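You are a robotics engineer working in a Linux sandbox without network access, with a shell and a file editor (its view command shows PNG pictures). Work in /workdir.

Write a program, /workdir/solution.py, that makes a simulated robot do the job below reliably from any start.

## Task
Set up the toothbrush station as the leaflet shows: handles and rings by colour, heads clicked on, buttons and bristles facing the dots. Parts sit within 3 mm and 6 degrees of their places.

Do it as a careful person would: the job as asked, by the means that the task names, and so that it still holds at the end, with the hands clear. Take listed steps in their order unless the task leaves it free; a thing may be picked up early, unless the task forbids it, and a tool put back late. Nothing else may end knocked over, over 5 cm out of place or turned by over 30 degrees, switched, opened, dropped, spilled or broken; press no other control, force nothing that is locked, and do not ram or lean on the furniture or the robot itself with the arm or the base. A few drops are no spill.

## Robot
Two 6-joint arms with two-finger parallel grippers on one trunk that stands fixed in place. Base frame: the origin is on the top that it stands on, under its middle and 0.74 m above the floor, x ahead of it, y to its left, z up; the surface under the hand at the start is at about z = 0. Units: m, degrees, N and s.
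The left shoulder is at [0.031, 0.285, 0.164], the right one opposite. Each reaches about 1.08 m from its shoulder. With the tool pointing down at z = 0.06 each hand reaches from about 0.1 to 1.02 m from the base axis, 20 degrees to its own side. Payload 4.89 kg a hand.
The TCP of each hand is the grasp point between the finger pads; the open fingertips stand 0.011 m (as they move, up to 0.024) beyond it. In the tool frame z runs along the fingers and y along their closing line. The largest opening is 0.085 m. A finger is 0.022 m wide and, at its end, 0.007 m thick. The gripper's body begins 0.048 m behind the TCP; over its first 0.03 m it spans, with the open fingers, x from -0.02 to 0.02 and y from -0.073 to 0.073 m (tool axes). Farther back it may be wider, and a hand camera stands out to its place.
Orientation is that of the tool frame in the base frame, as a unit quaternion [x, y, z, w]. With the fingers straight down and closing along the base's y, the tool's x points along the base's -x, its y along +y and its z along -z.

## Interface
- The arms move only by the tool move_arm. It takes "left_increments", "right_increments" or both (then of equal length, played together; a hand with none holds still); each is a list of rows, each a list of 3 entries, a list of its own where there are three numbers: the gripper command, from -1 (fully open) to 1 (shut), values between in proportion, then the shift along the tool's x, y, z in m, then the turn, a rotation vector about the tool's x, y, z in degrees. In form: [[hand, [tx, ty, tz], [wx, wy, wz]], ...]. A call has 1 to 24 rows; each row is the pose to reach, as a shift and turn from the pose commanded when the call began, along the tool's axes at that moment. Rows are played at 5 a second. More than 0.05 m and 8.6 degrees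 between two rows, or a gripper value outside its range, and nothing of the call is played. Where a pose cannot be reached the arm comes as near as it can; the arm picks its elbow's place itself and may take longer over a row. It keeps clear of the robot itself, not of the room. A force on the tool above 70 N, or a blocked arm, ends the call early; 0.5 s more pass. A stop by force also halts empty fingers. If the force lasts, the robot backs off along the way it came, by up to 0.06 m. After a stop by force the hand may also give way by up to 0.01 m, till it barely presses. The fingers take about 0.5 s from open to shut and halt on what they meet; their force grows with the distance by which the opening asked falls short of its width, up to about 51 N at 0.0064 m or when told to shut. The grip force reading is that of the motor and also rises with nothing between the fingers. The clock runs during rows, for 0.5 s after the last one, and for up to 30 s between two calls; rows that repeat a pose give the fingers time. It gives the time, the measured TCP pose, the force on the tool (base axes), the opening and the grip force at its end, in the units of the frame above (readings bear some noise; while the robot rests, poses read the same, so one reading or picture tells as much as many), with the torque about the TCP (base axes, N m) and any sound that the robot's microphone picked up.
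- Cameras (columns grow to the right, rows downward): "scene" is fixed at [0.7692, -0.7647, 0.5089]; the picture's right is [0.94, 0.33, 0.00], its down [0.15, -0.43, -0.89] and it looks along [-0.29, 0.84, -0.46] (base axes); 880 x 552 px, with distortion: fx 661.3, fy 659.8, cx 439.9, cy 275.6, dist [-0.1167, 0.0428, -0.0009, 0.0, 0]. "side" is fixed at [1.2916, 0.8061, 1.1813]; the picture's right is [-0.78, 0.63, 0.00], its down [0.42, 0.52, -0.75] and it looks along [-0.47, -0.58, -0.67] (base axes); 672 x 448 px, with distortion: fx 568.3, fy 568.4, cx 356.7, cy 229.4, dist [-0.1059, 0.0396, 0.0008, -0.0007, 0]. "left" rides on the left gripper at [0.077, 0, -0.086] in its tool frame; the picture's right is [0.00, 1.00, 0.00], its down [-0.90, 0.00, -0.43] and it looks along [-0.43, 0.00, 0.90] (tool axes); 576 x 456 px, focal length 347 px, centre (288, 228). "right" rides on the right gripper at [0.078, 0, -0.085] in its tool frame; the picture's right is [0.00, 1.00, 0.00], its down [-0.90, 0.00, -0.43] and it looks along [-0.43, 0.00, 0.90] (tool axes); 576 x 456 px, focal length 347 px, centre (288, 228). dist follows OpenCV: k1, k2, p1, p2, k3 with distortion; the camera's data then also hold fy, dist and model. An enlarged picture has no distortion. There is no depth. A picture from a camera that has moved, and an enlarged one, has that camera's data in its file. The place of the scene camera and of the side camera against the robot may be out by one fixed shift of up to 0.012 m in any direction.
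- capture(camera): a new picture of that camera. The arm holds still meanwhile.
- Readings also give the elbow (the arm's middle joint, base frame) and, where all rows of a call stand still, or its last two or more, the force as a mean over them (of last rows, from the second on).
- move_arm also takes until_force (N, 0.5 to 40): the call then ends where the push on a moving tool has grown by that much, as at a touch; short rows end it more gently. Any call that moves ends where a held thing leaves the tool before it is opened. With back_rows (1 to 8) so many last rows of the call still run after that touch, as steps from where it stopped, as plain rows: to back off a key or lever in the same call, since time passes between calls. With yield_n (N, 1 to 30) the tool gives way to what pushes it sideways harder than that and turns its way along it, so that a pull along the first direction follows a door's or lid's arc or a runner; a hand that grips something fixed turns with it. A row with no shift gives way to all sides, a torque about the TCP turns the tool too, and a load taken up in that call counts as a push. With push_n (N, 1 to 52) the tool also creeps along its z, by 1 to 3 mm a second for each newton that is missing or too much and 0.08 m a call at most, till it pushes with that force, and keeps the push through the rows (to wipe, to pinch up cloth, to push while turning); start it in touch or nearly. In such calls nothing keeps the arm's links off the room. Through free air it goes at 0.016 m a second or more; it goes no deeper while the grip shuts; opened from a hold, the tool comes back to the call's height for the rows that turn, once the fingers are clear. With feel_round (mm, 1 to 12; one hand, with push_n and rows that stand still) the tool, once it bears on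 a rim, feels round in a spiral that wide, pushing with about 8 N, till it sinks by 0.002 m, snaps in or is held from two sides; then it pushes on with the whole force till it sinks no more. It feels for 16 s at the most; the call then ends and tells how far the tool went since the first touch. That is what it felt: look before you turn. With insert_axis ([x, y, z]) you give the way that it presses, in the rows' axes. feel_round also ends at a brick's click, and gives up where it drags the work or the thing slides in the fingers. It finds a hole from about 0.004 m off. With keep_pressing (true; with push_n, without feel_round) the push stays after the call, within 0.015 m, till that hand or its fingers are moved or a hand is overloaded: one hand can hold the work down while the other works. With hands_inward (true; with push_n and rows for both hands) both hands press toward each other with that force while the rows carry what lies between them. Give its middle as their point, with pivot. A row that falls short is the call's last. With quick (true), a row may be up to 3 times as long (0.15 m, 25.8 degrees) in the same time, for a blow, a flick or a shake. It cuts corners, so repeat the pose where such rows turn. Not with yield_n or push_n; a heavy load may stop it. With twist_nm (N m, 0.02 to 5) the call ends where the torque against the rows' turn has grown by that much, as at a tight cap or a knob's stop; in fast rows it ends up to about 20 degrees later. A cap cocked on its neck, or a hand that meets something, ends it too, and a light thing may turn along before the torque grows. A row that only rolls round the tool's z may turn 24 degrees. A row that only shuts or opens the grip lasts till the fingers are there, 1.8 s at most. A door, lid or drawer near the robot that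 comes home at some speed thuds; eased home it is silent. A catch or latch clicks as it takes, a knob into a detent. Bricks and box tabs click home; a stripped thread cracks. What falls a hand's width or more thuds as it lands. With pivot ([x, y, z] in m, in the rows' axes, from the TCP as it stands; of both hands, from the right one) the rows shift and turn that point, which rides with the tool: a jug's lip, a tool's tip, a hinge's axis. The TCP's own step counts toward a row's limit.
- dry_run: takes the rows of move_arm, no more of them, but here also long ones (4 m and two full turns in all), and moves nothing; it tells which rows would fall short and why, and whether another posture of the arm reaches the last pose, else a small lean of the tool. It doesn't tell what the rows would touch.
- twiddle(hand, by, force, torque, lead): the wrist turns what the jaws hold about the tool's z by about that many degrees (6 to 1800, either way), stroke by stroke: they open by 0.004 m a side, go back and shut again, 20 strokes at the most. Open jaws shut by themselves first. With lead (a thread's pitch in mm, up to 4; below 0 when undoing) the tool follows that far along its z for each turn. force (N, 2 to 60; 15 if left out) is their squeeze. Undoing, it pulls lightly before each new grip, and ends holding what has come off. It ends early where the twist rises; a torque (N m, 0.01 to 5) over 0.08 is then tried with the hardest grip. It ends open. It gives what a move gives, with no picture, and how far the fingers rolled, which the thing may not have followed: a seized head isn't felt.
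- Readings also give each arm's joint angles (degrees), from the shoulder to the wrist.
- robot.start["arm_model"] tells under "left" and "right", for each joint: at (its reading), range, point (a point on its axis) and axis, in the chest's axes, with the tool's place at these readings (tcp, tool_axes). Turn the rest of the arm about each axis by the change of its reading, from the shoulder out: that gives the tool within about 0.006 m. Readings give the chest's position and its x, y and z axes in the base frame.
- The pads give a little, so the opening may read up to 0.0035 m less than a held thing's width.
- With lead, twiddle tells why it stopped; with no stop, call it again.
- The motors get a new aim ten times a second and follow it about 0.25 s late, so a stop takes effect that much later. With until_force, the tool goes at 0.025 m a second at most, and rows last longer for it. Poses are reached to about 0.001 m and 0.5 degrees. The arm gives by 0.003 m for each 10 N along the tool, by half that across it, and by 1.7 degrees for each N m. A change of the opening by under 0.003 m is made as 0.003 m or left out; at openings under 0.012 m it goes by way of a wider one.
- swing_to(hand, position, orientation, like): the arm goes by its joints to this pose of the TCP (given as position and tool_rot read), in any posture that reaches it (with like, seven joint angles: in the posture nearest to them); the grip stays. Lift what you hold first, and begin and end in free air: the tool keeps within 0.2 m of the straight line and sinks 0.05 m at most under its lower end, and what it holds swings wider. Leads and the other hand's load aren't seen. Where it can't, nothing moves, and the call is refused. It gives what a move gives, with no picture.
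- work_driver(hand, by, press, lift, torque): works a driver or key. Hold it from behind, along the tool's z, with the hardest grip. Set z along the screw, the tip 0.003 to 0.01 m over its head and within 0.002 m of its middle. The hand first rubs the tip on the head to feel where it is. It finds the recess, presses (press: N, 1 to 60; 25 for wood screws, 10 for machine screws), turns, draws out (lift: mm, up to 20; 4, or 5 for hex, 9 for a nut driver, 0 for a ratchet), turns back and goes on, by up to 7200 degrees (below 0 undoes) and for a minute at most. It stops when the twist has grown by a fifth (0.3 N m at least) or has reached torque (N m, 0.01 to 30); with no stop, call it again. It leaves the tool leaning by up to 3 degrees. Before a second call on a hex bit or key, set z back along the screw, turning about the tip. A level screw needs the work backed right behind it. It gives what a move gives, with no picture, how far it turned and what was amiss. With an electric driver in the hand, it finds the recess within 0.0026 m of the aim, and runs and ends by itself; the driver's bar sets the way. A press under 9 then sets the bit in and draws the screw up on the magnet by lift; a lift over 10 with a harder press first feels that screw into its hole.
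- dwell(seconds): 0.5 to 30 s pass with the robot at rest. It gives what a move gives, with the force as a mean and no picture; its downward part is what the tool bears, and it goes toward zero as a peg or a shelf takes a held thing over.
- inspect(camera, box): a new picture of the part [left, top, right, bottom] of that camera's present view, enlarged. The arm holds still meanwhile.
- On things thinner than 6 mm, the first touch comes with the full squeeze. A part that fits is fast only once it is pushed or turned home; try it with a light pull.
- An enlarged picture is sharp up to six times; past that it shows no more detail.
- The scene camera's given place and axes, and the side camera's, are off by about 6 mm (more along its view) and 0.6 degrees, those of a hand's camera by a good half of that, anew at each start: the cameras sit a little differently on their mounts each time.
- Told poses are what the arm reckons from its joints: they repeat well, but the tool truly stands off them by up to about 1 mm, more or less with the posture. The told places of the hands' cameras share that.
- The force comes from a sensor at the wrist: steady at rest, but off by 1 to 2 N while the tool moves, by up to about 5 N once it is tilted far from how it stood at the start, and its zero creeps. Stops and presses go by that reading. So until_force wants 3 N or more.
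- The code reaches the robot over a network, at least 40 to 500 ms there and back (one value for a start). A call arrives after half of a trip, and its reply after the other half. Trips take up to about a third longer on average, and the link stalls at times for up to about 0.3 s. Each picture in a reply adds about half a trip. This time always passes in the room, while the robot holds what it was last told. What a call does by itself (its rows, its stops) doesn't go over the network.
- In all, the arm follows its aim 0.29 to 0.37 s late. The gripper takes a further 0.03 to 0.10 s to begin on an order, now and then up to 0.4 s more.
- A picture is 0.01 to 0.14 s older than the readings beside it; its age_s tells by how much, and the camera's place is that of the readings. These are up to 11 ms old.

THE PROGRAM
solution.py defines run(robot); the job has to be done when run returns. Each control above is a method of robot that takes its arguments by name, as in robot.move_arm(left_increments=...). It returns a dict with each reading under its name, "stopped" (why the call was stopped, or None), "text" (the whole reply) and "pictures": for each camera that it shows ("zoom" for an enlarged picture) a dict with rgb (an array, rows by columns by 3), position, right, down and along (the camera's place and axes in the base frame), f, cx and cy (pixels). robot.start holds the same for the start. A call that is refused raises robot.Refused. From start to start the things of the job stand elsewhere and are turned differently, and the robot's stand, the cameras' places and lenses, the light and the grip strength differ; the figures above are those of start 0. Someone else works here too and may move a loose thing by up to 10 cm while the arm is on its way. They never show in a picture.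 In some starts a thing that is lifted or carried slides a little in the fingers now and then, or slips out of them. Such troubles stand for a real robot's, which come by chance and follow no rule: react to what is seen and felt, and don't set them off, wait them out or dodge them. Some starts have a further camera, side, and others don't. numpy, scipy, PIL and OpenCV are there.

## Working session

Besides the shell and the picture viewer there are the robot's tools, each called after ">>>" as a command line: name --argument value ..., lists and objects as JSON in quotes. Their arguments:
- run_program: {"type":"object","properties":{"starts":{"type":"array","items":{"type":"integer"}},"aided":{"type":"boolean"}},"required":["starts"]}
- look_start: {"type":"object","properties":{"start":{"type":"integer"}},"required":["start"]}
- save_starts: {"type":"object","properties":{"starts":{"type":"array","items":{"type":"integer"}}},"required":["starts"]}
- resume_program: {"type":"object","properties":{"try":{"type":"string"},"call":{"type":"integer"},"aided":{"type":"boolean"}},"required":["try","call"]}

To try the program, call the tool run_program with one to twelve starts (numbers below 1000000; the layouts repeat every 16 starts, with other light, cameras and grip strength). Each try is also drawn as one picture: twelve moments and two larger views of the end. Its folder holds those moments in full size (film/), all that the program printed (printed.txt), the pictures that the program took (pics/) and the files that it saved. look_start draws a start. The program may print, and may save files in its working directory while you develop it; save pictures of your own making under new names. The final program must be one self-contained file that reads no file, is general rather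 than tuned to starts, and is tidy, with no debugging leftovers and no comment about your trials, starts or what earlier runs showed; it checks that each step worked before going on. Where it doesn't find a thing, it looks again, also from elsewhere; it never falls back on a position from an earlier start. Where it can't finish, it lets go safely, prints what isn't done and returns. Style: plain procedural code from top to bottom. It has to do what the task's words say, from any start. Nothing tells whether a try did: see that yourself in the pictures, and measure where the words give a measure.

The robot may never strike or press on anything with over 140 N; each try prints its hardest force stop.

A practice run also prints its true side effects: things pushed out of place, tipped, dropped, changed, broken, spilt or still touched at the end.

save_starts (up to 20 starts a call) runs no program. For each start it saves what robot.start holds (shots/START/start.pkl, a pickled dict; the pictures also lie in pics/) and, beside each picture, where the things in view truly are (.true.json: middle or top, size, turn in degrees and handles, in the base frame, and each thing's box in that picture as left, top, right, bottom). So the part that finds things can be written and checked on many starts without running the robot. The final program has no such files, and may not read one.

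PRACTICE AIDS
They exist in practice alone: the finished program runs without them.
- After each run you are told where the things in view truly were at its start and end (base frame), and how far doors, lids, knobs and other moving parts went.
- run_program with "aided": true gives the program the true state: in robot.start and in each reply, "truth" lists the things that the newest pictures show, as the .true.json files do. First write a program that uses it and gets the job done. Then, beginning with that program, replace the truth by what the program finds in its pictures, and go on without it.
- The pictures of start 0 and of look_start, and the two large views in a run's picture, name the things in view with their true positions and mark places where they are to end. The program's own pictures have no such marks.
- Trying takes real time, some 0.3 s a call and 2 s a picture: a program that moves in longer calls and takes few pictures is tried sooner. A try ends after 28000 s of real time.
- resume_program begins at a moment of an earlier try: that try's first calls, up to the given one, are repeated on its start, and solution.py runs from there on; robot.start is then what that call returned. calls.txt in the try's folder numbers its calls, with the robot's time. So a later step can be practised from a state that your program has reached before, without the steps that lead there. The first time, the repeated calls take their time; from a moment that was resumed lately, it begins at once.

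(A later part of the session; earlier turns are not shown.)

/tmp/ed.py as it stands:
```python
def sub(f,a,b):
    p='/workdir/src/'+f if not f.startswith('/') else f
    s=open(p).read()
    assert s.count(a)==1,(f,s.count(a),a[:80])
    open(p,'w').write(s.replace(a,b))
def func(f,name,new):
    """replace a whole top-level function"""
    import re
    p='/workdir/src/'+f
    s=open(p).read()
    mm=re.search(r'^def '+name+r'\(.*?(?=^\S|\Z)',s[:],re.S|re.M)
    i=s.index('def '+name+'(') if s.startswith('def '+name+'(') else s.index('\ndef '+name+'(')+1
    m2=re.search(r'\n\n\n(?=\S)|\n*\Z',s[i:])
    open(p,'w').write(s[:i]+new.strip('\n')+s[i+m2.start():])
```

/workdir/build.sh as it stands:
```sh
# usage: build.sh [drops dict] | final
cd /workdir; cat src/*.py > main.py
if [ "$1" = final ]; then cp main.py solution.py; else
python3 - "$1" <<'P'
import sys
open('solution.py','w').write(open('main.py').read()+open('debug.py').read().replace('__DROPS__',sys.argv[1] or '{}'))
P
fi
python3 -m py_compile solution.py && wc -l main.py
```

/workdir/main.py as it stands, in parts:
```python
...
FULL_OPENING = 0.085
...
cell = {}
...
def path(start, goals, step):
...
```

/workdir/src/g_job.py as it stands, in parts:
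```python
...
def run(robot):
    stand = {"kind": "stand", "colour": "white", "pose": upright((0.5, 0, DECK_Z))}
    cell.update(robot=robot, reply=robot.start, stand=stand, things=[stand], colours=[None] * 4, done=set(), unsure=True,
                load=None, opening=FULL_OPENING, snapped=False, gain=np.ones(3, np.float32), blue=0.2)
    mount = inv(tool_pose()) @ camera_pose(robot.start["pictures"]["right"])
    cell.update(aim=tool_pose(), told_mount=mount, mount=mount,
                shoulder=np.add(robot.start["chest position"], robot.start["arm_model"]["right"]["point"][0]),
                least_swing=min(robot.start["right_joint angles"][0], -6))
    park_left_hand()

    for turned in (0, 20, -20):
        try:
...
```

>>> run_program --starts '[10,3,5,7,8,11,12,13]' --aided true

```text
start 10: the program crashed; ended at 8 s after 2 calls; force stops 0; side effects: none; picture: runs/014_start10/film.png
truly, at the start (base frame, m): charging stand middle [0.539, -0.052, 0.025], turned 93.0 degrees; toothbrush handle middle [0.557, -0.342, 0.084], turned 118.0 degrees; marker ring middle [0.395, -0.088, 0.018], turned 93.0 degrees; toothbrush handle middle [0.447, -0.347, 0.084], turned 53.0 degrees; marker ring middle [0.39, 0.024, 0.018], turned 93.0 degrees; toothbrush handle middle [0.553, -0.267, 0.084], turned 93.0 degrees; marker ring middle [0.398, -0.144, 0.018], turned 93.0 degrees; toothbrush handle middle [0.444, -0.272, 0.084], turned 148.0 degrees; marker ring middle [0.392, -0.032, 0.018], turned 93.0 degrees; brush head middle [0.551, 0.149, 0.047], turned 93.0 degrees; brush head middle [0.548, 0.224, 0.047], turned 93.0 degrees; brush head middle [0.451, 0.144, 0.047], turned 93.0 degrees; brush head middle [0.448, 0.219,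 0.047], turned 93.0 degrees; blue work board middle [0.509, -0.053, 0.01], turned 93.0 degrees; peg middle [0.425, 0.4, 0.008], turned 80.0 degrees; leaflet middle [0.204, -0.075, 0.133], turned 91.0 degrees
truly, at the end (base frame, m): charging stand middle [0.539, -0.052, 0.025], turned 93.0 degrees; toothbrush handle middle [0.557, -0.342, 0.084], turned 118.0 degrees; marker ring middle [0.395, -0.088, 0.018], turned 93.0 degrees; toothbrush handle middle [0.447, -0.347, 0.084], turned 53.0 degrees; marker ring middle [0.39, 0.024, 0.018], turned 93.0 degrees; toothbrush handle middle [0.553, -0.267, 0.084], turned 93.0 degrees; marker ring middle [0.398, -0.144, 0.018], turned 93.0 degrees; toothbrush handle middle [0.444, -0.272, 0.084], turned 148.0 degrees; marker ring middle [0.392, -0.032, 0.018], turned 93.0 degrees; brush head middle [0.551, 0.149, 0.047], turned 93.0 degrees; brush head middle [0.548, 0.224, 0.047], turned 93.0 degrees; brush head middle [0.451, 0.144, 0.047], turned 93.0 degrees; brush head middle [0.448, 0.219, 0.047], turned 93.0 degrees; blue work board middle [0.509, -0.053, 0.01], turned 93.0 degrees; leaflet middle [0.204, -0.075, 0.133], turned 91.0 degrees; peg middle [0.425, 0.4, 0.008], turned 80.0 degrees
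Traceback (most recent call last):
  File "solution.py", line 1562, in run
    _run(_Spy(robot))
    ~~~~^^^^^^^^^^^^^
  File "solution.py", line 1425, in run
    calibrate(turned)
    ~~~~~~~~~^^^^^^^^
  File "solution.py", line 1534, in g
    out = f(*a, **k)
  File "solution.py", line 795, in calibrate
    stand = find_stand()
  File "solution.py", line 1534, in g
    out = f(*a, **k)
  File "solution.py", line 774, in find_stand
    require(move(raised(cell["aim"], 0.35), downward((x, y, 0.35), yaw)), "the arm was stopped on its way")
            ~~~~^^^^^^^^^^^^^^^^^^^^^^^^^^^^^^^^^^^^^^^^^^^^^^^^^^^^^^^^
  File "solution.py", line 1529, in move
    return _move(*goals, **o)
  File "solution.py", line 360, in move
    if not play(poses[first:first + 24], **options):
           ~~~~^^^^^^^^^^^^^^^^^^^^^^^^^^^^^^^^^^^^
  File "solution.py", line 1508, in play
    J = arm_joints(tool_pose())
  File "solution.py", line 260, in arm_joints
    to_leaflet = np.array([cell["board"][0, 3], 0, 0]) + LEAFLET_TOP - cell["shoulder"] - 0.138 * heading(swing + 90)
                           ~~~~^^^^^^^^^
KeyError: 'board'

start 3: the program crashed; ended at 9 s after 2 calls; force stops 0; side effects: none; picture: runs/014_start3/film.png
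truly, at the start (base frame, m): charging stand middle [0.537, -0.121, 0.025], turned 91.0 degrees; toothbrush handle middle [0.546, -0.411, 0.084], turned 116.0 degrees; marker ring middle [0.393, -0.152, 0.018], turned 91.0 degrees; toothbrush handle middle [0.436, -0.412, 0.084], turned 51.0 degrees; marker ring middle [0.391, -0.04, 0.018], turned 91.0 degrees; toothbrush handle middle [0.545, -0.336, 0.084], turned 91.0 degrees; marker ring middle [0.393, -0.208, 0.018], turned 91.0 degrees; toothbrush handle middle [0.435, -0.337, 0.084], turned 146.0 degrees; marker ring middle [0.392, -0.096, 0.018], turned 91.0 degrees; brush head middle [0.556, 0.079, 0.047], turned 91.0 degrees; brush head middle [0.555, 0.154, 0.047], turned 91.0 degrees; brush head middle [0.456, 0.078, 0.047], turned 91.0 degrees; brush head middle [0.455, 0.153, 0.047], turned 91.0 degrees; blue work board middle [0.507, -0.121, 0.01], turned 91.0 degrees; blue pyjama top middle [0.291, -0.592, 0.036], its own corners (two of the hem, then the upper outer ends) [[0.296, -0.671, 0.005], [0.286, -0.599, 0.005], [0.389, -0.543, 0.005], [0.214, -0.647, 0.005]], the middle of its top edge [0.312, -0.508, 0.009], 20% lying open; washing tub middle [0.3, -0.595, 0.042], turned 0.0 degrees
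truly, at the end (base frame, m): charging stand middle [0.537, -0.121, 0.025], turned 91.0 degrees; toothbrush handle middle [0.546, -0.411, 0.084], turned 116.0 degrees; marker ring middle [0.393, -0.152, 0.018], turned 91.0 degrees; toothbrush handle middle [0.436, -0.412, 0.084], turned 51.0 degrees; marker ring middle [0.391, -0.04, 0.018], turned 91.0 degrees; toothbrush handle middle [0.545, -0.336, 0.084], turned 91.0 degrees; marker ring middle [0.393, -0.208, 0.018], turned 91.0 degrees; toothbrush handle middle [0.435, -0.337, 0.084], turned 146.0 degrees; marker ring middle [0.392, -0.096, 0.018], turned 91.0 degrees; brush head middle [0.556, 0.079, 0.047], turned 91.0 degrees; brush head middle [0.555, 0.154, 0.047], turned 91.0 degrees; brush head middle [0.456, 0.078, 0.047], turned 91.0 degrees; brush head middle [0.455, 0.153, 0.047], turned 91.0 degrees; blue work board middle [0.507, -0.121, 0.01], turned 91.0 degrees; leaflet middle [0.201, -0.061, 0.133], turned 95.0 degrees; peg middle [0.425, 0.4, 0.008], turned 80.0 degrees
Traceback (most recent call last):
  File "solution.py", line 1562, in run
    _run(_Spy(robot))
    ~~~~^^^^^^^^^^^^^
  File "solution.py", line 1425, in run
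    calibrate(turned)
    ~~~~~~~~~^^^^^^^^
  File "solution.py", line 1534, in g
    out = f(*a, **k)
  File "solution.py", line 795, in calibrate
    stand = find_stand()
  File "solution.py", line 1534, in g
    out = f(*a, **k)
  File "solution.py", line 774, in find_stand
    require(move(raised(cell["aim"], 0.35), downward((x, y, 0.35), yaw)), "the arm was stopped on its way")
            ~~~~^^^^^^^^^^^^^^^^^^^^^^^^^^^^^^^^^^^^^^^^^^^^^^^^^^^^^^^^
  File "solution.py", line 1529, in move
    return _move(*goals, **o)
  File "solution.py", line 360, in move
    if not play(poses[first:first + 24], **options):
           ~~~~^^^^^^^^^^^^^^^^^^^^^^^^^^^^^^^^^^^^
  File "solution.py", line 1508, in play
    J = arm_joints(tool_pose())
  File "solution.py", line 260, in arm_joints
    to_leaflet = np.array([cell["board"][0, 3], 0, 0]) + LEAFLET_TOP - cell["shoulder"] - 0.138 * heading(swing + 90)
                           ~~~~^^^^^^^^^
KeyError: 'board'

start 5: the program crashed; ended at 8 s after 2 calls; force stops 0; side effects: none; picture: runs/014_start5/film.png
truly, at the start (base frame, m): charging stand middle [0.542, -0.086, 0.025], turned 91.0 degrees; toothbrush handle middle [0.55, -0.375, 0.084], turned 116.0 degrees; marker ring middle [0.397, -0.116, 0.018], turned 91.0 degrees; toothbrush handle middle [0.44, -0.377, 0.084], turned 51.0 degrees; marker ring middle [0.396, -0.004, 0.018], turned 91.0 degrees; toothbrush handle middle [0.549, -0.3, 0.084], turned 91.0 degrees; marker ring middle [0.398, -0.172, 0.018], turned 91.0 degrees; toothbrush handle middle [0.439, -0.302, 0.084], turned 146.0 degrees; marker ring middle [0.396, -0.06, 0.018], turned 91.0 degrees; brush head middle [0.561, 0.115, 0.047], turned 91.0 degrees; brush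 head middle [0.561, 0.19, 0.047], turned 91.0 degrees; brush head middle [0.461, 0.114, 0.047], turned 91.0 degrees; brush head middle [0.461, 0.189, 0.047], turned 91.0 degrees; blue work board middle [0.512, -0.086, 0.01], turned 91.0 degrees; leaflet middle [0.202, -0.104, 0.133], turned 90.0 degrees
truly, at the end (base frame, m): charging stand middle [0.542, -0.086, 0.025], turned 91.0 degrees; toothbrush handle middle [0.55, -0.375, 0.084], turned 116.0 degrees; marker ring middle [0.397, -0.116, 0.018], turned 91.0 degrees; toothbrush handle middle [0.44, -0.377, 0.084], turned 51.0 degrees; marker ring middle [0.396, -0.004, 0.018], turned 91.0 degrees; toothbrush handle middle [0.549, -0.3, 0.084], turned 91.0 degrees; marker ring middle [0.398, -0.172, 0.018], turned 91.0 degrees; toothbrush handle middle [0.439, -0.302, 0.084], turned 146.0 degrees; marker ring middle [0.396, -0.06, 0.018], turned 91.0 degrees; brush head middle [0.561, 0.115, 0.047], turned 91.0 degrees; brush head middle [0.561, 0.19, 0.047], turned 91.0 degrees; brush head middle [0.461, 0.114, 0.047], turned 91.0 degrees; brush head middle [0.461, 0.189, 0.047], turned 91.0 degrees; blue work board middle [0.512, -0.086, 0.01], turned 91.0 degrees; leaflet middle [0.202, -0.104, 0.133], turned 90.0 degrees; peg middle [0.425, 0.4, 0.008], turned 80.0 degrees
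Traceback (most recent call last):
  File "solution.py", line 1562, in run
    _run(_Spy(robot))
    ~~~~^^^^^^^^^^^^^
  File "solution.py", line 1425, in run
    calibrate(turned)
    ~~~~~~~~~^^^^^^^^
  File "solution.py", line 1534, in g
    out = f(*a, **k)
  File "solution.py", line 795, in calibrate
    stand = find_stand()
  File "solution.py", line 1534, in g
    out = f(*a, **k)
  File "solution.py", line 774, in find_stand
    require(move(raised(cell["aim"], 0.35), downward((x, y, 0.35), yaw)), "the arm was stopped on its way")
            ~~~~^^^^^^^^^^^^^^^^^^^^^^^^^^^^^^^^^^^^^^^^^^^^^^^^^^^^^^^^
  File "solution.py", line 1529, in move
    return _move(*goals, **o)
  File "solution.py", line 360, in move
    if not play(poses[first:first + 24], **options):
           ~~~~^^^^^^^^^^^^^^^^^^^^^^^^^^^^^^^^^^^^
  File "solution.py", line 1508, in play
    J = arm_joints(tool_pose())
  File "solution.py", line 260, in arm_joints
    to_leaflet = np.array([cell["board"][0, 3], 0, 0]) + LEAFLET_TOP - cell["shoulder"] - 0.138 * heading(swing + 90)
                           ~~~~^^^^^^^^^
KeyError: 'board'

start 7: the program crashed; ended at 9 s after 2 calls; force stops 0; side effects: none; picture: runs/014_start7/film.png
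truly, at the start (base frame, m): charging stand middle [0.545, -0.063, 0.025], turned 91.0 degrees; toothbrush handle middle [0.556, -0.353, 0.084], turned 116.0 degrees; marker ring middle [0.401, -0.095, 0.018], turned 91.0 degrees; toothbrush handle middle [0.446, -0.355, 0.084], turned 51.0 degrees; marker ring middle [0.398, 0.017, 0.018], turned 91.0 degrees; toothbrush handle middle [0.555, -0.278, 0.084], turned 91.0 degrees; marker ring middle [0.402, -0.151, 0.018], turned 91.0 degrees; toothbrush handle middle [0.445, -0.28, 0.084], turned 146.0 degrees; marker ring middle [0.399, -0.039, 0.018], turned 91.0 degrees; brush head middle [0.562, 0.138, 0.047], turned 91.0 degrees; brush head middle [0.561, 0.213, 0.047], turned 91.0 degrees; brush head middle [0.462, 0.135, 0.047], turned 91.0 degrees; brush head middle [0.461, 0.21, 0.047], turned 91.0 degrees; peg middle [0.425, 0.4, 0.008], turned 80.0 degrees; blue work board middle [0.515, -0.063, 0.01], turned 91.0 degrees; blue pyjama top middle [0.291, -0.592, 0.036], its own corners (two of the hem, then the upper outer ends) [[0.296, -0.671, 0.005], [0.286, -0.599, 0.005], [0.389, -0.543, 0.005], [0.214, -0.647, 0.005]], the middle of its top edge [0.312, -0.508, 0.009], 20% lying open
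truly, at the end (base frame, m): charging stand middle [0.545, -0.063, 0.025], turned 91.0 degrees; toothbrush handle middle [0.556, -0.353, 0.084], turned 116.0 degrees; marker ring middle [0.401, -0.095, 0.018], turned 91.0 degrees; toothbrush handle middle [0.446, -0.355, 0.084], turned 51.0 degrees; marker ring middle [0.398, 0.017, 0.018], turned 91.0 degrees; toothbrush handle middle [0.555, -0.278, 0.084], turned 91.0 degrees; marker ring middle [0.402, -0.151, 0.018], turned 91.0 degrees; toothbrush handle middle [0.445, -0.28, 0.084], turned 146.0 degrees; marker ring middle [0.399, -0.039, 0.018], turned 91.0 degrees; brush head middle [0.562, 0.138, 0.047], turned 91.0 degrees; brush head middle [0.561, 0.213, 0.047], turned 91.0 degrees; brush head middle [0.462, 0.135, 0.047], turned 91.0 degrees; brush head middle [0.461, 0.21, 0.047], turned 91.0 degrees; blue work board middle [0.515, -0.063, 0.01], turned 91.0 degrees; leaflet middle [0.22, -0.114, 0.133], turned 90.0 degrees; peg middle [0.425, 0.4, 0.008], turned 80.0 degrees
Traceback (most recent call last):
  File "solution.py", line 1562, in run
    _run(_Spy(robot))
    ~~~~^^^^^^^^^^^^^
  File "solution.py", line 1425, in run
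    calibrate(turned)
    ~~~~~~~~~^^^^^^^^
  File "solution.py", line 1534, in g
    out = f(*a, **k)
  File "solution.py", line 795, in calibrate
    stand = find_stand()
  File "solution.py", line 1534, in g
    out = f(*a, **k)
  File "solution.py", line 774, in find_stand
    require(move(raised(cell["aim"], 0.35), downward((x, y, 0.35), yaw)), "the arm was stopped on its way")
            ~~~~^^^^^^^^^^^^^^^^^^^^^^^^^^^^^^^^^^^^^^^^^^^^^^^^^^^^^^^^
  File "solution.py", line 1529, in move
    return _move(*goals, **o)
  File "solution.py", line 360, in move
    if not play(poses[first:first + 24], **options):
           ~~~~^^^^^^^^^^^^^^^^^^^^^^^^^^^^^^^^^^^^
  File "solution.py", line 1508, in play
    J = arm_joints(tool_pose())
  File "solution.py", line 260, in arm_joints
    to_leaflet = np.array([cell["board"][0, 3], 0, 0]) + LEAFLET_TOP - cell["shoulder"] - 0.138 * heading(swing + 90)
                           ~~~~^^^^^^^^^
KeyError: 'board'

start 8: the program crashed; ended at 8 s after 2 calls; force stops 0; side effects: none; picture: runs/014_start8/film.png
truly, at the start (base frame, m): charging stand middle [0.544, -0.112, 0.025], turned 93.0 degrees; toothbrush handle middle [0.562, -0.402, 0.084], turned 118.0 degrees; marker ring middle [0.4, -0.148, 0.018], turned 93.0 degrees; toothbrush handle middle [0.452, -0.407, 0.084], turned 53.0 degrees; marker ring middle [0.395, -0.036, 0.018], turned 93.0 degrees; toothbrush handle middle [0.558, -0.327, 0.084], turned 93.0 degrees; marker ring middle [0.403, -0.204, 0.018], turned 93.0 degrees; toothbrush handle middle [0.449, -0.332, 0.084], turned 148.0 degrees; marker ring middle [0.398, -0.092, 0.018], turned 93.0 degrees; brush head middle [0.557, 0.088, 0.047], turned 93.0 degrees;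 brush head middle [0.553, 0.163, 0.047], turned 93.0 degrees; brush head middle [0.457, 0.084, 0.047], turned 93.0 degrees; brush head middle [0.454, 0.159, 0.047], turned 93.0 degrees; leaflet middle [0.219, -0.149, 0.133], turned 91.0 degrees; blue work board middle [0.514, -0.114, 0.01], turned 93.0 degrees; blue pyjama top middle [0.291, -0.592, 0.036], its own corners (two of the hem, then the upper outer ends) [[0.296, -0.671, 0.005], [0.286, -0.599, 0.005], [0.389, -0.543, 0.005], [0.214, -0.647, 0.005]], the middle of its top edge [0.312, -0.508, 0.009], 20% lying open
truly, at the end (base frame, m): charging stand middle [0.544, -0.112, 0.025], turned 93.0 degrees; toothbrush handle middle [0.562, -0.402, 0.084], turned 118.0 degrees; marker ring middle [0.4, -0.148, 0.018], turned 93.0 degrees; toothbrush handle middle [0.452, -0.407, 0.084], turned 53.0 degrees; marker ring middle [0.395, -0.036, 0.018], turned 93.0 degrees; toothbrush handle middle [0.558, -0.327, 0.084], turned 93.0 degrees; marker ring middle [0.403, -0.204, 0.018], turned 93.0 degrees; toothbrush handle middle [0.449, -0.332, 0.084], turned 148.0 degrees; marker ring middle [0.398, -0.092, 0.018], turned 93.0 degrees; brush head middle [0.557, 0.088, 0.047], turned 93.0 degrees; brush head middle [0.553, 0.163, 0.047], turned 93.0 degrees; brush head middle [0.457, 0.084, 0.047], turned 93.0 degrees; brush head middle [0.454, 0.159, 0.047], turned 93.0 degrees; blue work board middle [0.514, -0.114, 0.01], turned 93.0 degrees; leaflet middle [0.219, -0.149, 0.133], turned 91.0 degrees; peg middle [0.425, 0.4, 0.008], turned 80.0 degrees
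Traceback (most recent call last):
  File "solution.py", line 1562, in run
    _run(_Spy(robot))
    ~~~~^^^^^^^^^^^^^
  File "solution.py", line 1425, in run
    calibrate(turned)
    ~~~~~~~~~^^^^^^^^
  File "solution.py", line 1534, in g
    out = f(*a, **k)
  File "solution.py", line 795, in calibrate
    stand = find_stand()
  File "solution.py", line 1534, in g
    out = f(*a, **k)
  File "solution.py", line 774, in find_stand
    require(move(raised(cell["aim"], 0.35), downward((x, y, 0.35), yaw)), "the arm was stopped on its way")
            ~~~~^^^^^^^^^^^^^^^^^^^^^^^^^^^^^^^^^^^^^^^^^^^^^^^^^^^^^^^^
  File "solution.py", line 1529, in move
    return _move(*goals, **o)
  File "solution.py", line 360, in move
    if not play(poses[first:first + 24], **options):
           ~~~~^^^^^^^^^^^^^^^^^^^^^^^^^^^^^^^^^^^^
  File "solution.py", line 1508, in play
    J = arm_joints(tool_pose())
  File "solution.py", line 260, in arm_joints
    to_leaflet = np.array([cell["board"][0, 3], 0, 0]) + LEAFLET_TOP - cell["shoulder"] - 0.138 * heading(swing + 90)
                           ~~~~^^^^^^^^^
KeyError: 'board'

start 11: the program crashed; ended at 9 s after 2 calls; force stops 0; side effects: none; picture: runs/014_start11/film.png
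truly, at the start (base frame, m): charging stand middle [0.533, -0.111, 0.025], turned 90.0 degrees; toothbrush handle middle [0.54, -0.401, 0.084], turned 115.0 degrees; marker ring middle [0.388, -0.141, 0.018], turned 90.0 degrees; toothbrush handle middle [0.43, -0.402, 0.084], turned 50.0 degrees; marker ring middle [0.388, -0.029, 0.018], turned 90.0 degrees; toothbrush handle middle [0.539, -0.326, 0.084], turned 90.0 degrees; marker ring middle [0.389, -0.197, 0.018], turned 90.0 degrees; toothbrush handle middle [0.429, -0.327, 0.084], turned 145.0 degrees; marker ring middle [0.388, -0.085, 0.018], turned 90.0 degrees; brush head middle [0.554, 0.089, 0.047], turned 90.0 degrees; brush head middle [0.554, 0.164, 0.047], turned 90.0 degrees; brush head middle [0.454, 0.089, 0.047], turned 90.0 degrees; brush head middle [0.454, 0.164, 0.047], turned 90.0 degrees; peg middle [0.425, 0.4, 0.008], turned 80.0 degrees; blue work board middle [0.503, -0.111, 0.01], turned 90.0 degrees; blue pyjama top middle [0.291, -0.592, 0.036], its own corners (two of the hem, then the upper outer ends) [[0.296, -0.671, 0.005], [0.286, -0.599, 0.005], [0.389, -0.543, 0.005], [0.214, -0.647, 0.005]], the middle of its top edge [0.312, -0.508, 0.009], 20% lying open
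truly, at the end (base frame, m): charging stand middle [0.533, -0.111, 0.025], turned 90.0 degrees; toothbrush handle middle [0.54, -0.401, 0.084], turned 115.0 degrees; marker ring middle [0.388, -0.141, 0.018], turned 90.0 degrees; toothbrush handle middle [0.43, -0.402, 0.084], turned 50.0 degrees; marker ring middle [0.388, -0.029, 0.018], turned 90.0 degrees; toothbrush handle middle [0.539, -0.326, 0.084], turned 90.0 degrees; marker ring middle [0.389, -0.197, 0.018], turned 90.0 degrees; toothbrush handle middle [0.429, -0.327, 0.084], turned 145.0 degrees; marker ring middle [0.388, -0.085, 0.018], turned 90.0 degrees; brush head middle [0.554, 0.089, 0.047], turned 90.0 degrees; brush head middle [0.554, 0.164, 0.047], turned 90.0 degrees; brush head middle [0.454, 0.089, 0.047], turned 90.0 degrees; brush head middle [0.454, 0.164, 0.047], turned 90.0 degrees; blue work board middle [0.503, -0.111, 0.01], turned 90.0 degrees; leaflet middle [0.214, -0.114, 0.133], turned 92.0 degrees; peg middle [0.425, 0.4, 0.008], turned 80.0 degrees
Traceback (most recent call last):
  File "solution.py", line 1562, in run
    _run(_Spy(robot))
    ~~~~^^^^^^^^^^^^^
  File "solution.py", line 1425, in run
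    calibrate(turned)
    ~~~~~~~~~^^^^^^^^
  File "solution.py", line 1534, in g
    out = f(*a, **k)
  File "solution.py", line 795, in calibrate
    stand = find_stand()
  File "solution.py", line 1534, in g
    out = f(*a, **k)
  File "solution.py", line 774, in find_stand
    require(move(raised(cell["aim"], 0.35), downward((x, y, 0.35), yaw)), "the arm was stopped on its way")
            ~~~~^^^^^^^^^^^^^^^^^^^^^^^^^^^^^^^^^^^^^^^^^^^^^^^^^^^^^^^^
  File "solution.py", line 1529, in move
    return _move(*goals, **o)
  File "solution.py", line 360, in move
    if not play(poses[first:first + 24], **options):
           ~~~~^^^^^^^^^^^^^^^^^^^^^^^^^^^^^^^^^^^^
  File "solution.py", line 1508, in play
    J = arm_joints(tool_pose())
  File "solution.py", line 260, in arm_joints
    to_leaflet = np.array([cell["board"][0, 3], 0, 0]) + LEAFLET_TOP - cell["shoulder"] - 0.138 * heading(swing + 90)
                           ~~~~^^^^^^^^^
KeyError: 'board'

start 12: the program crashed; ended at 9 s after 2 calls; force stops 0; side effects: none; picture: runs/014_start12/film.png
truly, at the start (base frame, m): charging stand middle [0.528, -0.102, 0.025], turned 89.0 degrees; toothbrush handle middle [0.527, -0.392, 0.084], turned 114.0 degrees; marker ring middle [0.383, -0.128, 0.018], turned 89.0 degrees; toothbrush handle middle [0.417, -0.39, 0.084], turned 49.0 degrees; marker ring middle [0.385, -0.016, 0.018], turned 89.0 degrees; toothbrush handle middle [0.529, -0.317, 0.084], turned 89.0 degrees; marker ring middle [0.382, -0.184, 0.018], turned 89.0 degrees; toothbrush handle middle [0.419, -0.315, 0.084], turned 144.0 degrees; marker ring middle [0.384, -0.072, 0.018], turned 89.0 degrees; brush head middle [0.554, 0.097, 0.047], turned 89.0 degrees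; brush head middle [0.556, 0.172, 0.047], turned 89.0 degrees; brush head middle [0.455, 0.099, 0.047], turned 89.0 degrees; brush head middle [0.456, 0.174, 0.047], turned 89.0 degrees; blue work board middle [0.498, -0.102, 0.01], turned 89.0 degrees; blue pyjama top middle [0.291, -0.592, 0.036], its own corners (two of the hem, then the upper outer ends) [[0.296, -0.671, 0.005], [0.286, -0.599, 0.005], [0.389, -0.543, 0.005], [0.214, -0.647, 0.005]], the middle of its top edge [0.312, -0.508, 0.009], 20% lying open; washing tub middle [0.3, -0.595, 0.042], turned 0.0 degrees
truly, at the end (base frame, m): charging stand middle [0.528, -0.102, 0.025], turned 89.0 degrees; toothbrush handle middle [0.527, -0.392, 0.084], turned 114.0 degrees; marker ring middle [0.383, -0.128, 0.018], turned 89.0 degrees; toothbrush handle middle [0.417, -0.39, 0.084], turned 49.0 degrees; marker ring middle [0.385, -0.016, 0.018], turned 89.0 degrees; toothbrush handle middle [0.529, -0.317, 0.084], turned 89.0 degrees; marker ring middle [0.382, -0.184, 0.018], turned 89.0 degrees; toothbrush handle middle [0.419, -0.315, 0.084], turned 144.0 degrees; marker ring middle [0.384, -0.072, 0.018], turned 89.0 degrees; brush head middle [0.554, 0.097, 0.047], turned 89.0 degrees; brush head middle [0.556, 0.172, 0.047], turned 89.0 degrees; brush head middle [0.455, 0.099, 0.047], turned 89.0 degrees; brush head middle [0.456, 0.174, 0.047], turned 89.0 degrees; blue work board middle [0.498, -0.102, 0.01], turned 89.0 degrees; leaflet middle [0.21, -0.108, 0.133], turned 90.0 degrees; peg middle [0.425, 0.4, 0.008], turned 80.0 degrees
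Traceback (most recent call last):
  File "solution.py", line 1562, in run
    _run(_Spy(robot))
    ~~~~^^^^^^^^^^^^^
  File "solution.py", line 1425, in run
    calibrate(turned)
    ~~~~~~~~~^^^^^^^^
  File "solution.py", line 1534, in g
    out = f(*a, **k)
  File "solution.py", line 795, in calibrate
    stand = find_stand()
  File "solution.py", line 1534, in g
    out = f(*a, **k)
  File "solution.py", line 774, in find_stand
    require(move(raised(cell["aim"], 0.35), downward((x, y, 0.35), yaw)), "the arm was stopped on its way")
            ~~~~^^^^^^^^^^^^^^^^^^^^^^^^^^^^^^^^^^^^^^^^^^^^^^^^^^^^^^^^
  File "solution.py", line 1529, in move
    return _move(*goals, **o)
  File "solution.py", line 360, in move
    if not play(poses[first:first + 24], **options):
           ~~~~^^^^^^^^^^^^^^^^^^^^^^^^^^^^^^^^^^^^
  File "solution.py", line 1508, in play
    J = arm_joints(tool_pose())
  File "solution.py", line 260, in arm_joints
    to_leaflet = np.array([cell["board"][0, 3], 0, 0]) + LEAFLET_TOP - cell["shoulder"] - 0.138 * heading(swing + 90)
                           ~~~~^^^^^^^^^
KeyError: 'board'

start 13: the program crashed; ended at 9 s after 2 calls; force stops 0; side effects: none; picture: runs/014_start13/film.png
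truly, at the start (base frame, m): charging stand middle [0.546, -0.085, 0.025], turned 92.0 degrees; toothbrush handle middle [0.562, -0.375, 0.084], turned 117.0 degrees; marker ring middle [0.402, -0.12, 0.018], turned 92.0 degrees; toothbrush handle middle [0.452, -0.379, 0.084], turned 52.0 degrees; marker ring middle [0.398, -0.008, 0.018], turned 92.0 degrees; toothbrush handle middle [0.559, -0.3, 0.084], turned 92.0 degrees; marker ring middle [0.404, -0.176, 0.018], turned 92.0 degrees; toothbrush handle middle [0.449, -0.304, 0.084], turned 147.0 degrees; marker ring middle [0.4, -0.064, 0.018], turned 92.0 degrees; brush head middle [0.56, 0.115, 0.047], turned 92.0 degrees; brush head middle [0.557, 0.19, 0.047], turned 92.0 degrees; brush head middle [0.46, 0.111, 0.047], turned 92.0 degrees; brush head middle [0.457, 0.186, 0.047], turned 92.0 degrees; blue work board middle [0.516, -0.087, 0.01], turned 92.0 degrees; peg middle [0.425, 0.4, 0.008], turned 80.0 degrees
truly, at the end (base frame, m): charging stand middle [0.546, -0.085, 0.025], turned 92.0 degrees; toothbrush handle middle [0.562, -0.375, 0.084], turned 117.0 degrees; marker ring middle [0.402, -0.12, 0.018], turned 92.0 degrees; toothbrush handle middle [0.452, -0.379, 0.084], turned 52.0 degrees; marker ring middle [0.398, -0.008, 0.018], turned 92.0 degrees; toothbrush handle middle [0.559, -0.3, 0.084], turned 92.0 degrees; marker ring middle [0.404, -0.176, 0.018], turned 92.0 degrees; toothbrush handle middle [0.449, -0.304, 0.084], turned 147.0 degrees; marker ring middle [0.4, -0.064, 0.018], turned 92.0 degrees; brush head middle [0.56, 0.115, 0.047], turned 92.0 degrees; brush head middle [0.557, 0.19, 0.047], turned 92.0 degrees; brush head middle [0.46, 0.111, 0.047], turned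 92.0 degrees; brush head middle [0.457, 0.186, 0.047], turned 92.0 degrees; blue work board middle [0.516, -0.087, 0.01], turned 92.0 degrees; leaflet middle [0.218, -0.089, 0.133], turned 90.0 degrees; peg middle [0.425, 0.4, 0.008], turned 80.0 degrees
Traceback (most recent call last):
  File "solution.py", line 1562, in run
    _run(_Spy(robot))
    ~~~~^^^^^^^^^^^^^
  File "solution.py", line 1425, in run
    calibrate(turned)
    ~~~~~~~~~^^^^^^^^
  File "solution.py", line 1534, in g
    out = f(*a, **k)
  File "solution.py", line 795, in calibrate
    stand = find_stand()
  File "solution.py", line 1534, in g
    out = f(*a, **k)
  File "solution.py", line 774, in find_stand
    require(move(raised(cell["aim"], 0.35), downward((x, y, 0.35), yaw)), "the arm was stopped on its way")
            ~~~~^^^^^^^^^^^^^^^^^^^^^^^^^^^^^^^^^^^^^^^^^^^^^^^^^^^^^^^^
  File "solution.py", line 1529, in move
    return _move(*goals, **o)
  File "solution.py", line 360, in move
    if not play(poses[first:first + 24], **options):
           ~~~~^^^^^^^^^^^^^^^^^^^^^^^^^^^^^^^^^^^^
  File "solution.py", line 1508, in play
    J = arm_joints(tool_pose())
  File "solution.py", line 260, in arm_joints
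    to_leaflet = np.array([cell["board"][0, 3], 0, 0]) + LEAFLET_TOP - cell["shoulder"] - 0.138 * heading(swing + 90)
                           ~~~~^^^^^^^^^
KeyError: 'board'
```

```bash
cd /workdir && python3 - <<'P'
import sys; sys.path.insert(0,'/tmp')
from ed import *
sub('g_job.py','''    cell.update(robot=robot, reply=robot.start, stand=stand, things=[stand], colours=[None] * 4, done=set(), unsure=True,
                load=None, opening=FULL_OPENING, snapped=False, gain=np.ones(3, np.float32), blue=0.2)''','''    cell.update(robot=robot, reply=robot.start, stand=stand, board=stand["pose"], things=[stand], colours=[None] * 4,
                done=set(), unsure=True, load=None, opening=FULL_OPENING, snapped=False,
                gain=np.ones(3, np.float32), blue=0.2)''')
P
bash build.sh '{"late":1,"handle":0.15,"ring":0.25,"head":0.6}'
```

```text
1448 main.py
```

>>> run_program --starts '[10,3,5,7,8,11]' --aided true

```text
start 10: the program ran to its end; ended at 1363 s after 719 calls; force stops 0; side effects: none; picture: runs/015_start10/film.png
truly, at the start (base frame, m): charging stand middle [0.539, -0.052, 0.025], turned 93.0 degrees; toothbrush handle middle [0.557, -0.342, 0.084], turned 118.0 degrees; marker ring middle [0.395, -0.088, 0.018], turned 93.0 degrees; toothbrush handle middle [0.447, -0.347, 0.084], turned 53.0 degrees; marker ring middle [0.39, 0.024, 0.018], turned 93.0 degrees; toothbrush handle middle [0.553, -0.267, 0.084], turned 93.0 degrees; marker ring middle [0.398, -0.144, 0.018], turned 93.0 degrees; toothbrush handle middle [0.444, -0.272, 0.084], turned 148.0 degrees; marker ring middle [0.392, -0.032, 0.018], turned 93.0 degrees; brush head middle [0.551, 0.149, 0.047], turned 93.0 degrees; brush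 head middle [0.548, 0.224, 0.047], turned 93.0 degrees; brush head middle [0.451, 0.144, 0.047], turned 93.0 degrees; brush head middle [0.448, 0.219, 0.047], turned 93.0 degrees; blue work board middle [0.509, -0.053, 0.01], turned 93.0 degrees; peg middle [0.425, 0.4, 0.008], turned 80.0 degrees; leaflet middle [0.204, -0.075, 0.133], turned 91.0 degrees
truly, at the end (base frame, m): charging stand middle [0.539, -0.052, 0.025], turned 93.0 degrees; toothbrush handle middle [0.538, -0.141, 0.1], turned 93.0 degrees; marker ring middle [0.538, -0.141, 0.153], turned 62.0 degrees; toothbrush handle middle [0.535, -0.082, 0.1], turned 93.0 degrees; marker ring middle [0.535, -0.082, 0.153], turned -177.0 degrees; toothbrush handle middle [0.532, -0.023, 0.1], turned 93.0 degrees; marker ring middle [0.533, -0.023, 0.153], turned 93.0 degrees; toothbrush handle middle [0.53, 0.037, 0.1], turned 93.0 degrees; marker ring middle [0.53, 0.037, 0.153], turned 123.0 degrees; brush head middle [0.539, -0.141, 0.196], turned 93.0 degrees; brush head middle [0.537, -0.082, 0.196], turned 93.0 degrees; brush head middle [0.534, -0.023, 0.196], turned 92.0 degrees; brush head middle [0.532, 0.037, 0.196], turned 92.0 degrees; blue work board middle [0.509, -0.053, 0.01], turned 93.0 degrees; peg middle [0.425, 0.4, 0.008], turned 80.0 degrees; peg tray middle [0.31, 0.41, 0.015], turned 90.0 degrees
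The handle of the pink brush: it slipped out of the fingers.
injected drop ring purple
The ring of the purple brush: it slipped out of the fingers.
The ring of the purple brush: it slipped out of the fingers.
injected drop ring pink
The ring of the pink brush: it slipped out of the fingers.
injected drop head white
The head of the purple brush: it slipped out of the fingers.
The head of the purple brush: it can't be made out.
injected drop head white
The head of the purple brush: it slipped out of the fingers.
The station is set up.

start 3: the program ran to its end; ended at 1481 s after 682 calls; force stops 0; side effects: none; picture: runs/015_start3/film.png
truly, at the start (base frame, m): charging stand middle [0.537, -0.121, 0.025], turned 91.0 degrees; toothbrush handle middle [0.546, -0.411, 0.084], turned 116.0 degrees; marker ring middle [0.393, -0.152, 0.018], turned 91.0 degrees; toothbrush handle middle [0.436, -0.412, 0.084], turned 51.0 degrees; marker ring middle [0.391, -0.04, 0.018], turned 91.0 degrees; toothbrush handle middle [0.545, -0.336, 0.084], turned 91.0 degrees; marker ring middle [0.393, -0.208, 0.018], turned 91.0 degrees; toothbrush handle middle [0.435, -0.337, 0.084], turned 146.0 degrees; marker ring middle [0.392, -0.096, 0.018], turned 91.0 degrees; brush head middle [0.556, 0.079, 0.047], turned 91.0 degrees; brush head middle [0.555, 0.154, 0.047], turned 91.0 degrees; brush head middle [0.456, 0.078, 0.047], turned 91.0 degrees; brush head middle [0.455, 0.153, 0.047], turned 91.0 degrees; blue work board middle [0.507, -0.121, 0.01], turned 91.0 degrees; blue pyjama top middle [0.291, -0.592, 0.036], its own corners (two of the hem, then the upper outer ends) [[0.296, -0.671, 0.005], [0.286, -0.599, 0.005], [0.389, -0.543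, 0.005], [0.214, -0.647, 0.005]], the middle of its top edge [0.312, -0.508, 0.009], 20% lying open; washing tub middle [0.3, -0.595, 0.042], turned 0.0 degrees
truly, at the end (base frame, m): charging stand middle [0.538, -0.121, 0.025], turned 91.0 degrees; toothbrush handle middle [0.534, -0.211, 0.1], turned 92.0 degrees; marker ring middle [0.534, -0.211, 0.153], turned 91.0 degrees; toothbrush handle middle [0.533, -0.151, 0.1], turned 92.0 degrees; marker ring middle [0.532, -0.151, 0.153], turned 92.0 degrees; toothbrush handle middle [0.533, -0.091, 0.1], turned 90.0 degrees; marker ring middle [0.533, -0.09, 0.153], turned 91.0 degrees; toothbrush handle middle [0.532, -0.031, 0.1], turned 91.0 degrees; marker ring middle [0.532, -0.031, 0.153], turned 91.0 degrees; brush head middle [0.535, -0.211, 0.196], turned 90.0 degrees; brush head middle [0.535, -0.151, 0.196], turned 91.0 degrees; brush head middle [0.534, -0.031, 0.196], turned 92.0 degrees; brush head middle [0.535, -0.09, 0.196], turned 91.0 degrees; blue work board middle [0.507, -0.121, 0.01], turned 91.0 degrees; peg middle [0.425, 0.4, 0.008], turned 80.0 degrees; peg tray middle [0.31, 0.41, 0.015], turned 90.0 degrees
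injected drop handle teal
The handle of the teal brush: it slipped out of the fingers.
injected drop head white
The head of the yellow brush: it slipped out of the fingers.
injected drop head white
The head of the pink brush: it slipped out of the fingers.
The head of the teal brush: it slipped out of the fingers.
The head of the teal brush: it slipped out of the fingers.
The station is set up.

start 5: the program ran to its end; ended at 1496 s after 763 calls; force stops 0; side effects: none; picture: runs/015_start5/film.png
truly, at the start (base frame, m): charging stand middle [0.542, -0.086, 0.025], turned 91.0 degrees; toothbrush handle middle [0.55, -0.375, 0.084], turned 116.0 degrees; marker ring middle [0.397, -0.116, 0.018], turned 91.0 degrees; toothbrush handle middle [0.44, -0.377, 0.084], turned 51.0 degrees; marker ring middle [0.396, -0.004, 0.018], turned 91.0 degrees; toothbrush handle middle [0.549, -0.3, 0.084], turned 91.0 degrees; marker ring middle [0.398, -0.172, 0.018], turned 91.0 degrees; toothbrush handle middle [0.439, -0.302, 0.084], turned 146.0 degrees; marker ring middle [0.396, -0.06, 0.018], turned 91.0 degrees; brush head middle [0.561, 0.115, 0.047], turned 91.0 degrees; brush head middle [0.561, 0.19, 0.047], turned 91.0 degrees; brush head middle [0.461, 0.114, 0.047], turned 91.0 degrees; brush head middle [0.461, 0.189, 0.047], turned 91.0 degrees; blue work board middle [0.512, -0.086, 0.01], turned 91.0 degrees; leaflet middle [0.202, -0.104, 0.133], turned 90.0 degrees
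truly, at the end (base frame, m): charging stand middle [0.542, -0.085, 0.025], turned 91.0 degrees; toothbrush handle middle [0.538, -0.176, 0.1], turned 91.0 degrees; marker ring middle [0.538, -0.176, 0.153], turned 91.0 degrees; toothbrush handle middle [0.537, -0.115, 0.1], turned 91.0 degrees; marker ring middle [0.537, -0.115, 0.153], turned 91.0 degrees; toothbrush handle middle [0.537, -0.056, 0.1], turned 90.0 degrees; marker ring middle [0.536, -0.056, 0.153], turned 91.0 degrees; toothbrush handle middle [0.536, 0.005, 0.1], turned 91.0 degrees; marker ring middle [0.535, 0.005, 0.153], turned 106.0 degrees; brush head middle [0.538, 0.005, 0.196], turned 90.0 degrees; brush head middle [0.539, -0.115, 0.196], turned 91.0 degrees; brush head middle [0.54, -0.176, 0.196], turned 90.0 degrees; brush head middle [0.539, -0.056, 0.197], turned 90.0 degrees; blue work board middle [0.512, -0.086, 0.01], turned 91.0 degrees; peg middle [0.425, 0.4, 0.008], turned 80.0 degrees; peg tray middle [0.31, 0.41, 0.015], turned 90.0 degrees
injected drop handle pink
The handle of the pink brush: it slipped out of the fingers.
injected drop handle pink
The handle of the pink brush: it slipped out of the fingers.
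injected drop ring purple
The ring of the purple brush: it slipped out of the fingers.
injected drop head white
The head of the purple brush: it slipped out of the fingers.
The head of the purple brush: it slipped out of the fingers.
injected drop head white
The head of the yellow brush: it slipped out of the fingers.
The head of the teal brush: it slipped out of the fingers.
The head of the teal brush: it slipped out of the fingers.
The head of the teal brush: it slipped out of the fingers.
The station is set up.

start 7: the program ran to its end; ended at 904 s after 481 calls; force stops 0; side effects: none; picture: runs/015_start7/film.png
truly, at the start (base frame, m): charging stand middle [0.545, -0.063, 0.025], turned 91.0 degrees; toothbrush handle middle [0.556, -0.353, 0.084], turned 116.0 degrees; marker ring middle [0.401, -0.095, 0.018], turned 91.0 degrees; toothbrush handle middle [0.446, -0.355, 0.084], turned 51.0 degrees; marker ring middle [0.398, 0.017, 0.018], turned 91.0 degrees; toothbrush handle middle [0.555, -0.278, 0.084], turned 91.0 degrees; marker ring middle [0.402, -0.151, 0.018], turned 91.0 degrees; toothbrush handle middle [0.445, -0.28, 0.084], turned 146.0 degrees; marker ring middle [0.399, -0.039, 0.018], turned 91.0 degrees; brush head middle [0.562, 0.138, 0.047], turned 91.0 degrees; brush head middle [0.561, 0.213, 0.047], turned 91.0 degrees; brush head middle [0.462, 0.135, 0.047], turned 91.0 degrees; brush head middle [0.461, 0.21, 0.047], turned 91.0 degrees; peg middle [0.425, 0.4, 0.008], turned 80.0 degrees; blue work board middle [0.515, -0.063, 0.01], turned 91.0 degrees; blue pyjama top middle [0.291, -0.592, 0.036], its own corners (two of the hem, then the upper outer ends) [[0.296, -0.671, 0.005], [0.286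, -0.599, 0.005], [0.389, -0.543, 0.005], [0.214, -0.647, 0.005]], the middle of its top edge [0.312, -0.508, 0.009], 20% lying open
truly, at the end (base frame, m): charging stand middle [0.545, -0.063, 0.025], turned 91.0 degrees; toothbrush handle middle [0.541, -0.153, 0.1], turned 93.0 degrees; marker ring middle [0.542, -0.152, 0.153], turned 108.0 degrees; toothbrush handle middle [0.54, -0.092, 0.1], turned 91.0 degrees; marker ring middle [0.54, -0.092, 0.153], turned 91.0 degrees; toothbrush handle middle [0.538, -0.033, 0.1], turned 91.0 degrees; marker ring middle [0.539, -0.032, 0.153], turned 91.0 degrees; toothbrush handle middle [0.538, 0.026, 0.1], turned 92.0 degrees; marker ring middle [0.538, 0.027, 0.153], turned 91.0 degrees; brush head middle [0.54, 0.026, 0.196], turned 91.0 degrees; brush head middle [0.543, -0.153, 0.196], turned 90.0 degrees; brush head middle [0.54, -0.032, 0.196], turned 93.0 degrees; brush head middle [0.542, -0.092, 0.196], turned 90.0 degrees; blue work board middle [0.515, -0.063, 0.01], turned 91.0 degrees; peg middle [0.425, 0.4, 0.008], turned 80.0 degrees; peg tray middle [0.31, 0.41, 0.015], turned 90.0 degrees
injected drop ring teal
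The ring of the teal brush: it slipped out of the fingers.
injected drop head white
The head of the purple brush: it slipped out of the fingers.
injected drop head white
The head of the purple brush: it slipped out of the fingers.
The station is set up.

start 8: the program ran to its end; ended at 1104 s after 630 calls; force stops 0; side effects: none; picture: runs/015_start8/film.png
truly, at the start (base frame, m): charging stand middle [0.544, -0.112, 0.025], turned 93.0 degrees; toothbrush handle middle [0.562, -0.402, 0.084], turned 118.0 degrees; marker ring middle [0.4, -0.148, 0.018], turned 93.0 degrees; toothbrush handle middle [0.452, -0.407, 0.084], turned 53.0 degrees; marker ring middle [0.395, -0.036, 0.018], turned 93.0 degrees; toothbrush handle middle [0.558, -0.327, 0.084], turned 93.0 degrees; marker ring middle [0.403, -0.204, 0.018], turned 93.0 degrees; toothbrush handle middle [0.449, -0.332, 0.084], turned 148.0 degrees; marker ring middle [0.398, -0.092, 0.018], turned 93.0 degrees; brush head middle [0.557, 0.088, 0.047], turned 93.0 degrees; brush head middle [0.553, 0.163, 0.047], turned 93.0 degrees; brush head middle [0.457, 0.084, 0.047], turned 93.0 degrees; brush head middle [0.454, 0.159, 0.047], turned 93.0 degrees; leaflet middle [0.219, -0.149, 0.133], turned 91.0 degrees; blue work board middle [0.514, -0.114, 0.01], turned 93.0 degrees; blue pyjama top middle [0.291, -0.592, 0.036], its own corners (two of the hem, then the upper outer ends) [[0.296, -0.671, 0.005], [0.286, -0.599, 0.005], [0.389, -0.543, 0.005], [0.214, -0.647, 0.005]], the middle of its top edge [0.312, -0.508, 0.009], 20% lying open
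truly, at the end (base frame, m): charging stand middle [0.544, -0.112, 0.025], turned 93.0 degrees; toothbrush handle middle [0.542, -0.202, 0.1], turned 92.0 degrees; marker ring middle [0.543, -0.202, 0.153], turned 93.0 degrees; toothbrush handle middle [0.54, -0.141, 0.1], turned 93.0 degrees; marker ring middle [0.54, -0.141, 0.153], turned 93.0 degrees; toothbrush handle middle [0.537, -0.082, 0.1], turned 93.0 degrees; marker ring middle [0.537, -0.081, 0.153], turned 92.0 degrees; toothbrush handle middle [0.534, -0.022, 0.1], turned 93.0 degrees; marker ring middle [0.535, -0.021, 0.153], turned -166.0 degrees; brush head middle [0.539, -0.082, 0.196], turned 92.0 degrees; brush head middle [0.542, -0.141, 0.196], turned 93.0 degrees; brush head middle [0.544, -0.202, 0.196], turned 93.0 degrees; brush head middle [0.536, -0.022, 0.196], turned 92.0 degrees; blue work board middle [0.514, -0.114, 0.01], turned 93.0 degrees; peg middle [0.425, 0.4, 0.008], turned 80.0 degrees; peg tray middle [0.31, 0.41, 0.015], turned 90.0 degrees
injected drop handle pink
The handle of the pink brush: it slipped out of the fingers.
injected drop handle pink
The handle of the pink brush: it slipped out of the fingers.
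injected drop ring purple
The ring of the purple brush: it slipped out of the fingers.
injected drop ring purple
The ring of the purple brush: it slipped out of the fingers.
injected drop head white
The head of the purple brush: it slipped out of the fingers.
injected drop head white
The head of the purple brush: it slipped out of the fingers.
The station is set up.

start 11: the program ran to its end; ended at 1028 s after 469 calls; force stops 0; side effects: none; picture: runs/015_start11/film.png
truly, at the start (base frame, m): charging stand middle [0.533, -0.111, 0.025], turned 90.0 degrees; toothbrush handle middle [0.54, -0.401, 0.084], turned 115.0 degrees; marker ring middle [0.388, -0.141, 0.018], turned 90.0 degrees; toothbrush handle middle [0.43, -0.402, 0.084], turned 50.0 degrees; marker ring middle [0.388, -0.029, 0.018], turned 90.0 degrees; toothbrush handle middle [0.539, -0.326, 0.084], turned 90.0 degrees; marker ring middle [0.389, -0.197, 0.018], turned 90.0 degrees; toothbrush handle middle [0.429, -0.327, 0.084], turned 145.0 degrees; marker ring middle [0.388, -0.085, 0.018], turned 90.0 degrees; brush head middle [0.554, 0.089, 0.047], turned 90.0 degrees; brush head middle [0.554, 0.164, 0.047], turned 90.0 degrees; brush head middle [0.454, 0.089, 0.047], turned 90.0 degrees; brush head middle [0.454, 0.164, 0.047], turned 90.0 degrees; peg middle [0.425, 0.4, 0.008], turned 80.0 degrees; blue work board middle [0.503, -0.111, 0.01], turned 90.0 degrees; blue pyjama top middle [0.291, -0.592, 0.036], its own corners (two of the hem, then the upper outer ends) [[0.296, -0.671, 0.005], [0.286, -0.599, 0.005], [0.389, -0.543, 0.005], [0.214, -0.647, 0.005]], the middle of its top edge [0.312, -0.508, 0.009], 20% lying open
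truly, at the end (base frame, m): charging stand middle [0.533, -0.111, 0.025], turned 90.0 degrees; toothbrush handle middle [0.529, -0.2, 0.1], turned 91.0 degrees; marker ring middle [0.528, -0.2, 0.153], turned 90.0 degrees; toothbrush handle middle [0.528, -0.14, 0.1], turned 91.0 degrees; marker ring middle [0.528, -0.14, 0.153], turned 90.0 degrees; toothbrush handle middle [0.527, -0.081, 0.1], turned 90.0 degrees; marker ring middle [0.527, -0.081, 0.153], turned 91.0 degrees; toothbrush handle middle [0.528, -0.021, 0.1], turned 91.0 degrees; marker ring middle [0.528, -0.022, 0.153], turned 90.0 degrees; brush head middle [0.529, -0.081, 0.196], turned 89.0 degrees; brush head middle [0.531, -0.2, 0.196], turned 90.0 degrees; brush head middle [0.53, -0.021, 0.196], turned 91.0 degrees; brush head middle [0.53, -0.14, 0.196], turned 90.0 degrees; blue work board middle [0.503, -0.111, 0.01], turned 90.0 degrees; peg middle [0.425, 0.4, 0.008], turned 80.0 degrees; peg tray middle [0.31, 0.41, 0.015], turned 90.0 degrees
injected drop head white
The head of the purple brush: it slipped out of the fingers.
The station is set up.
```

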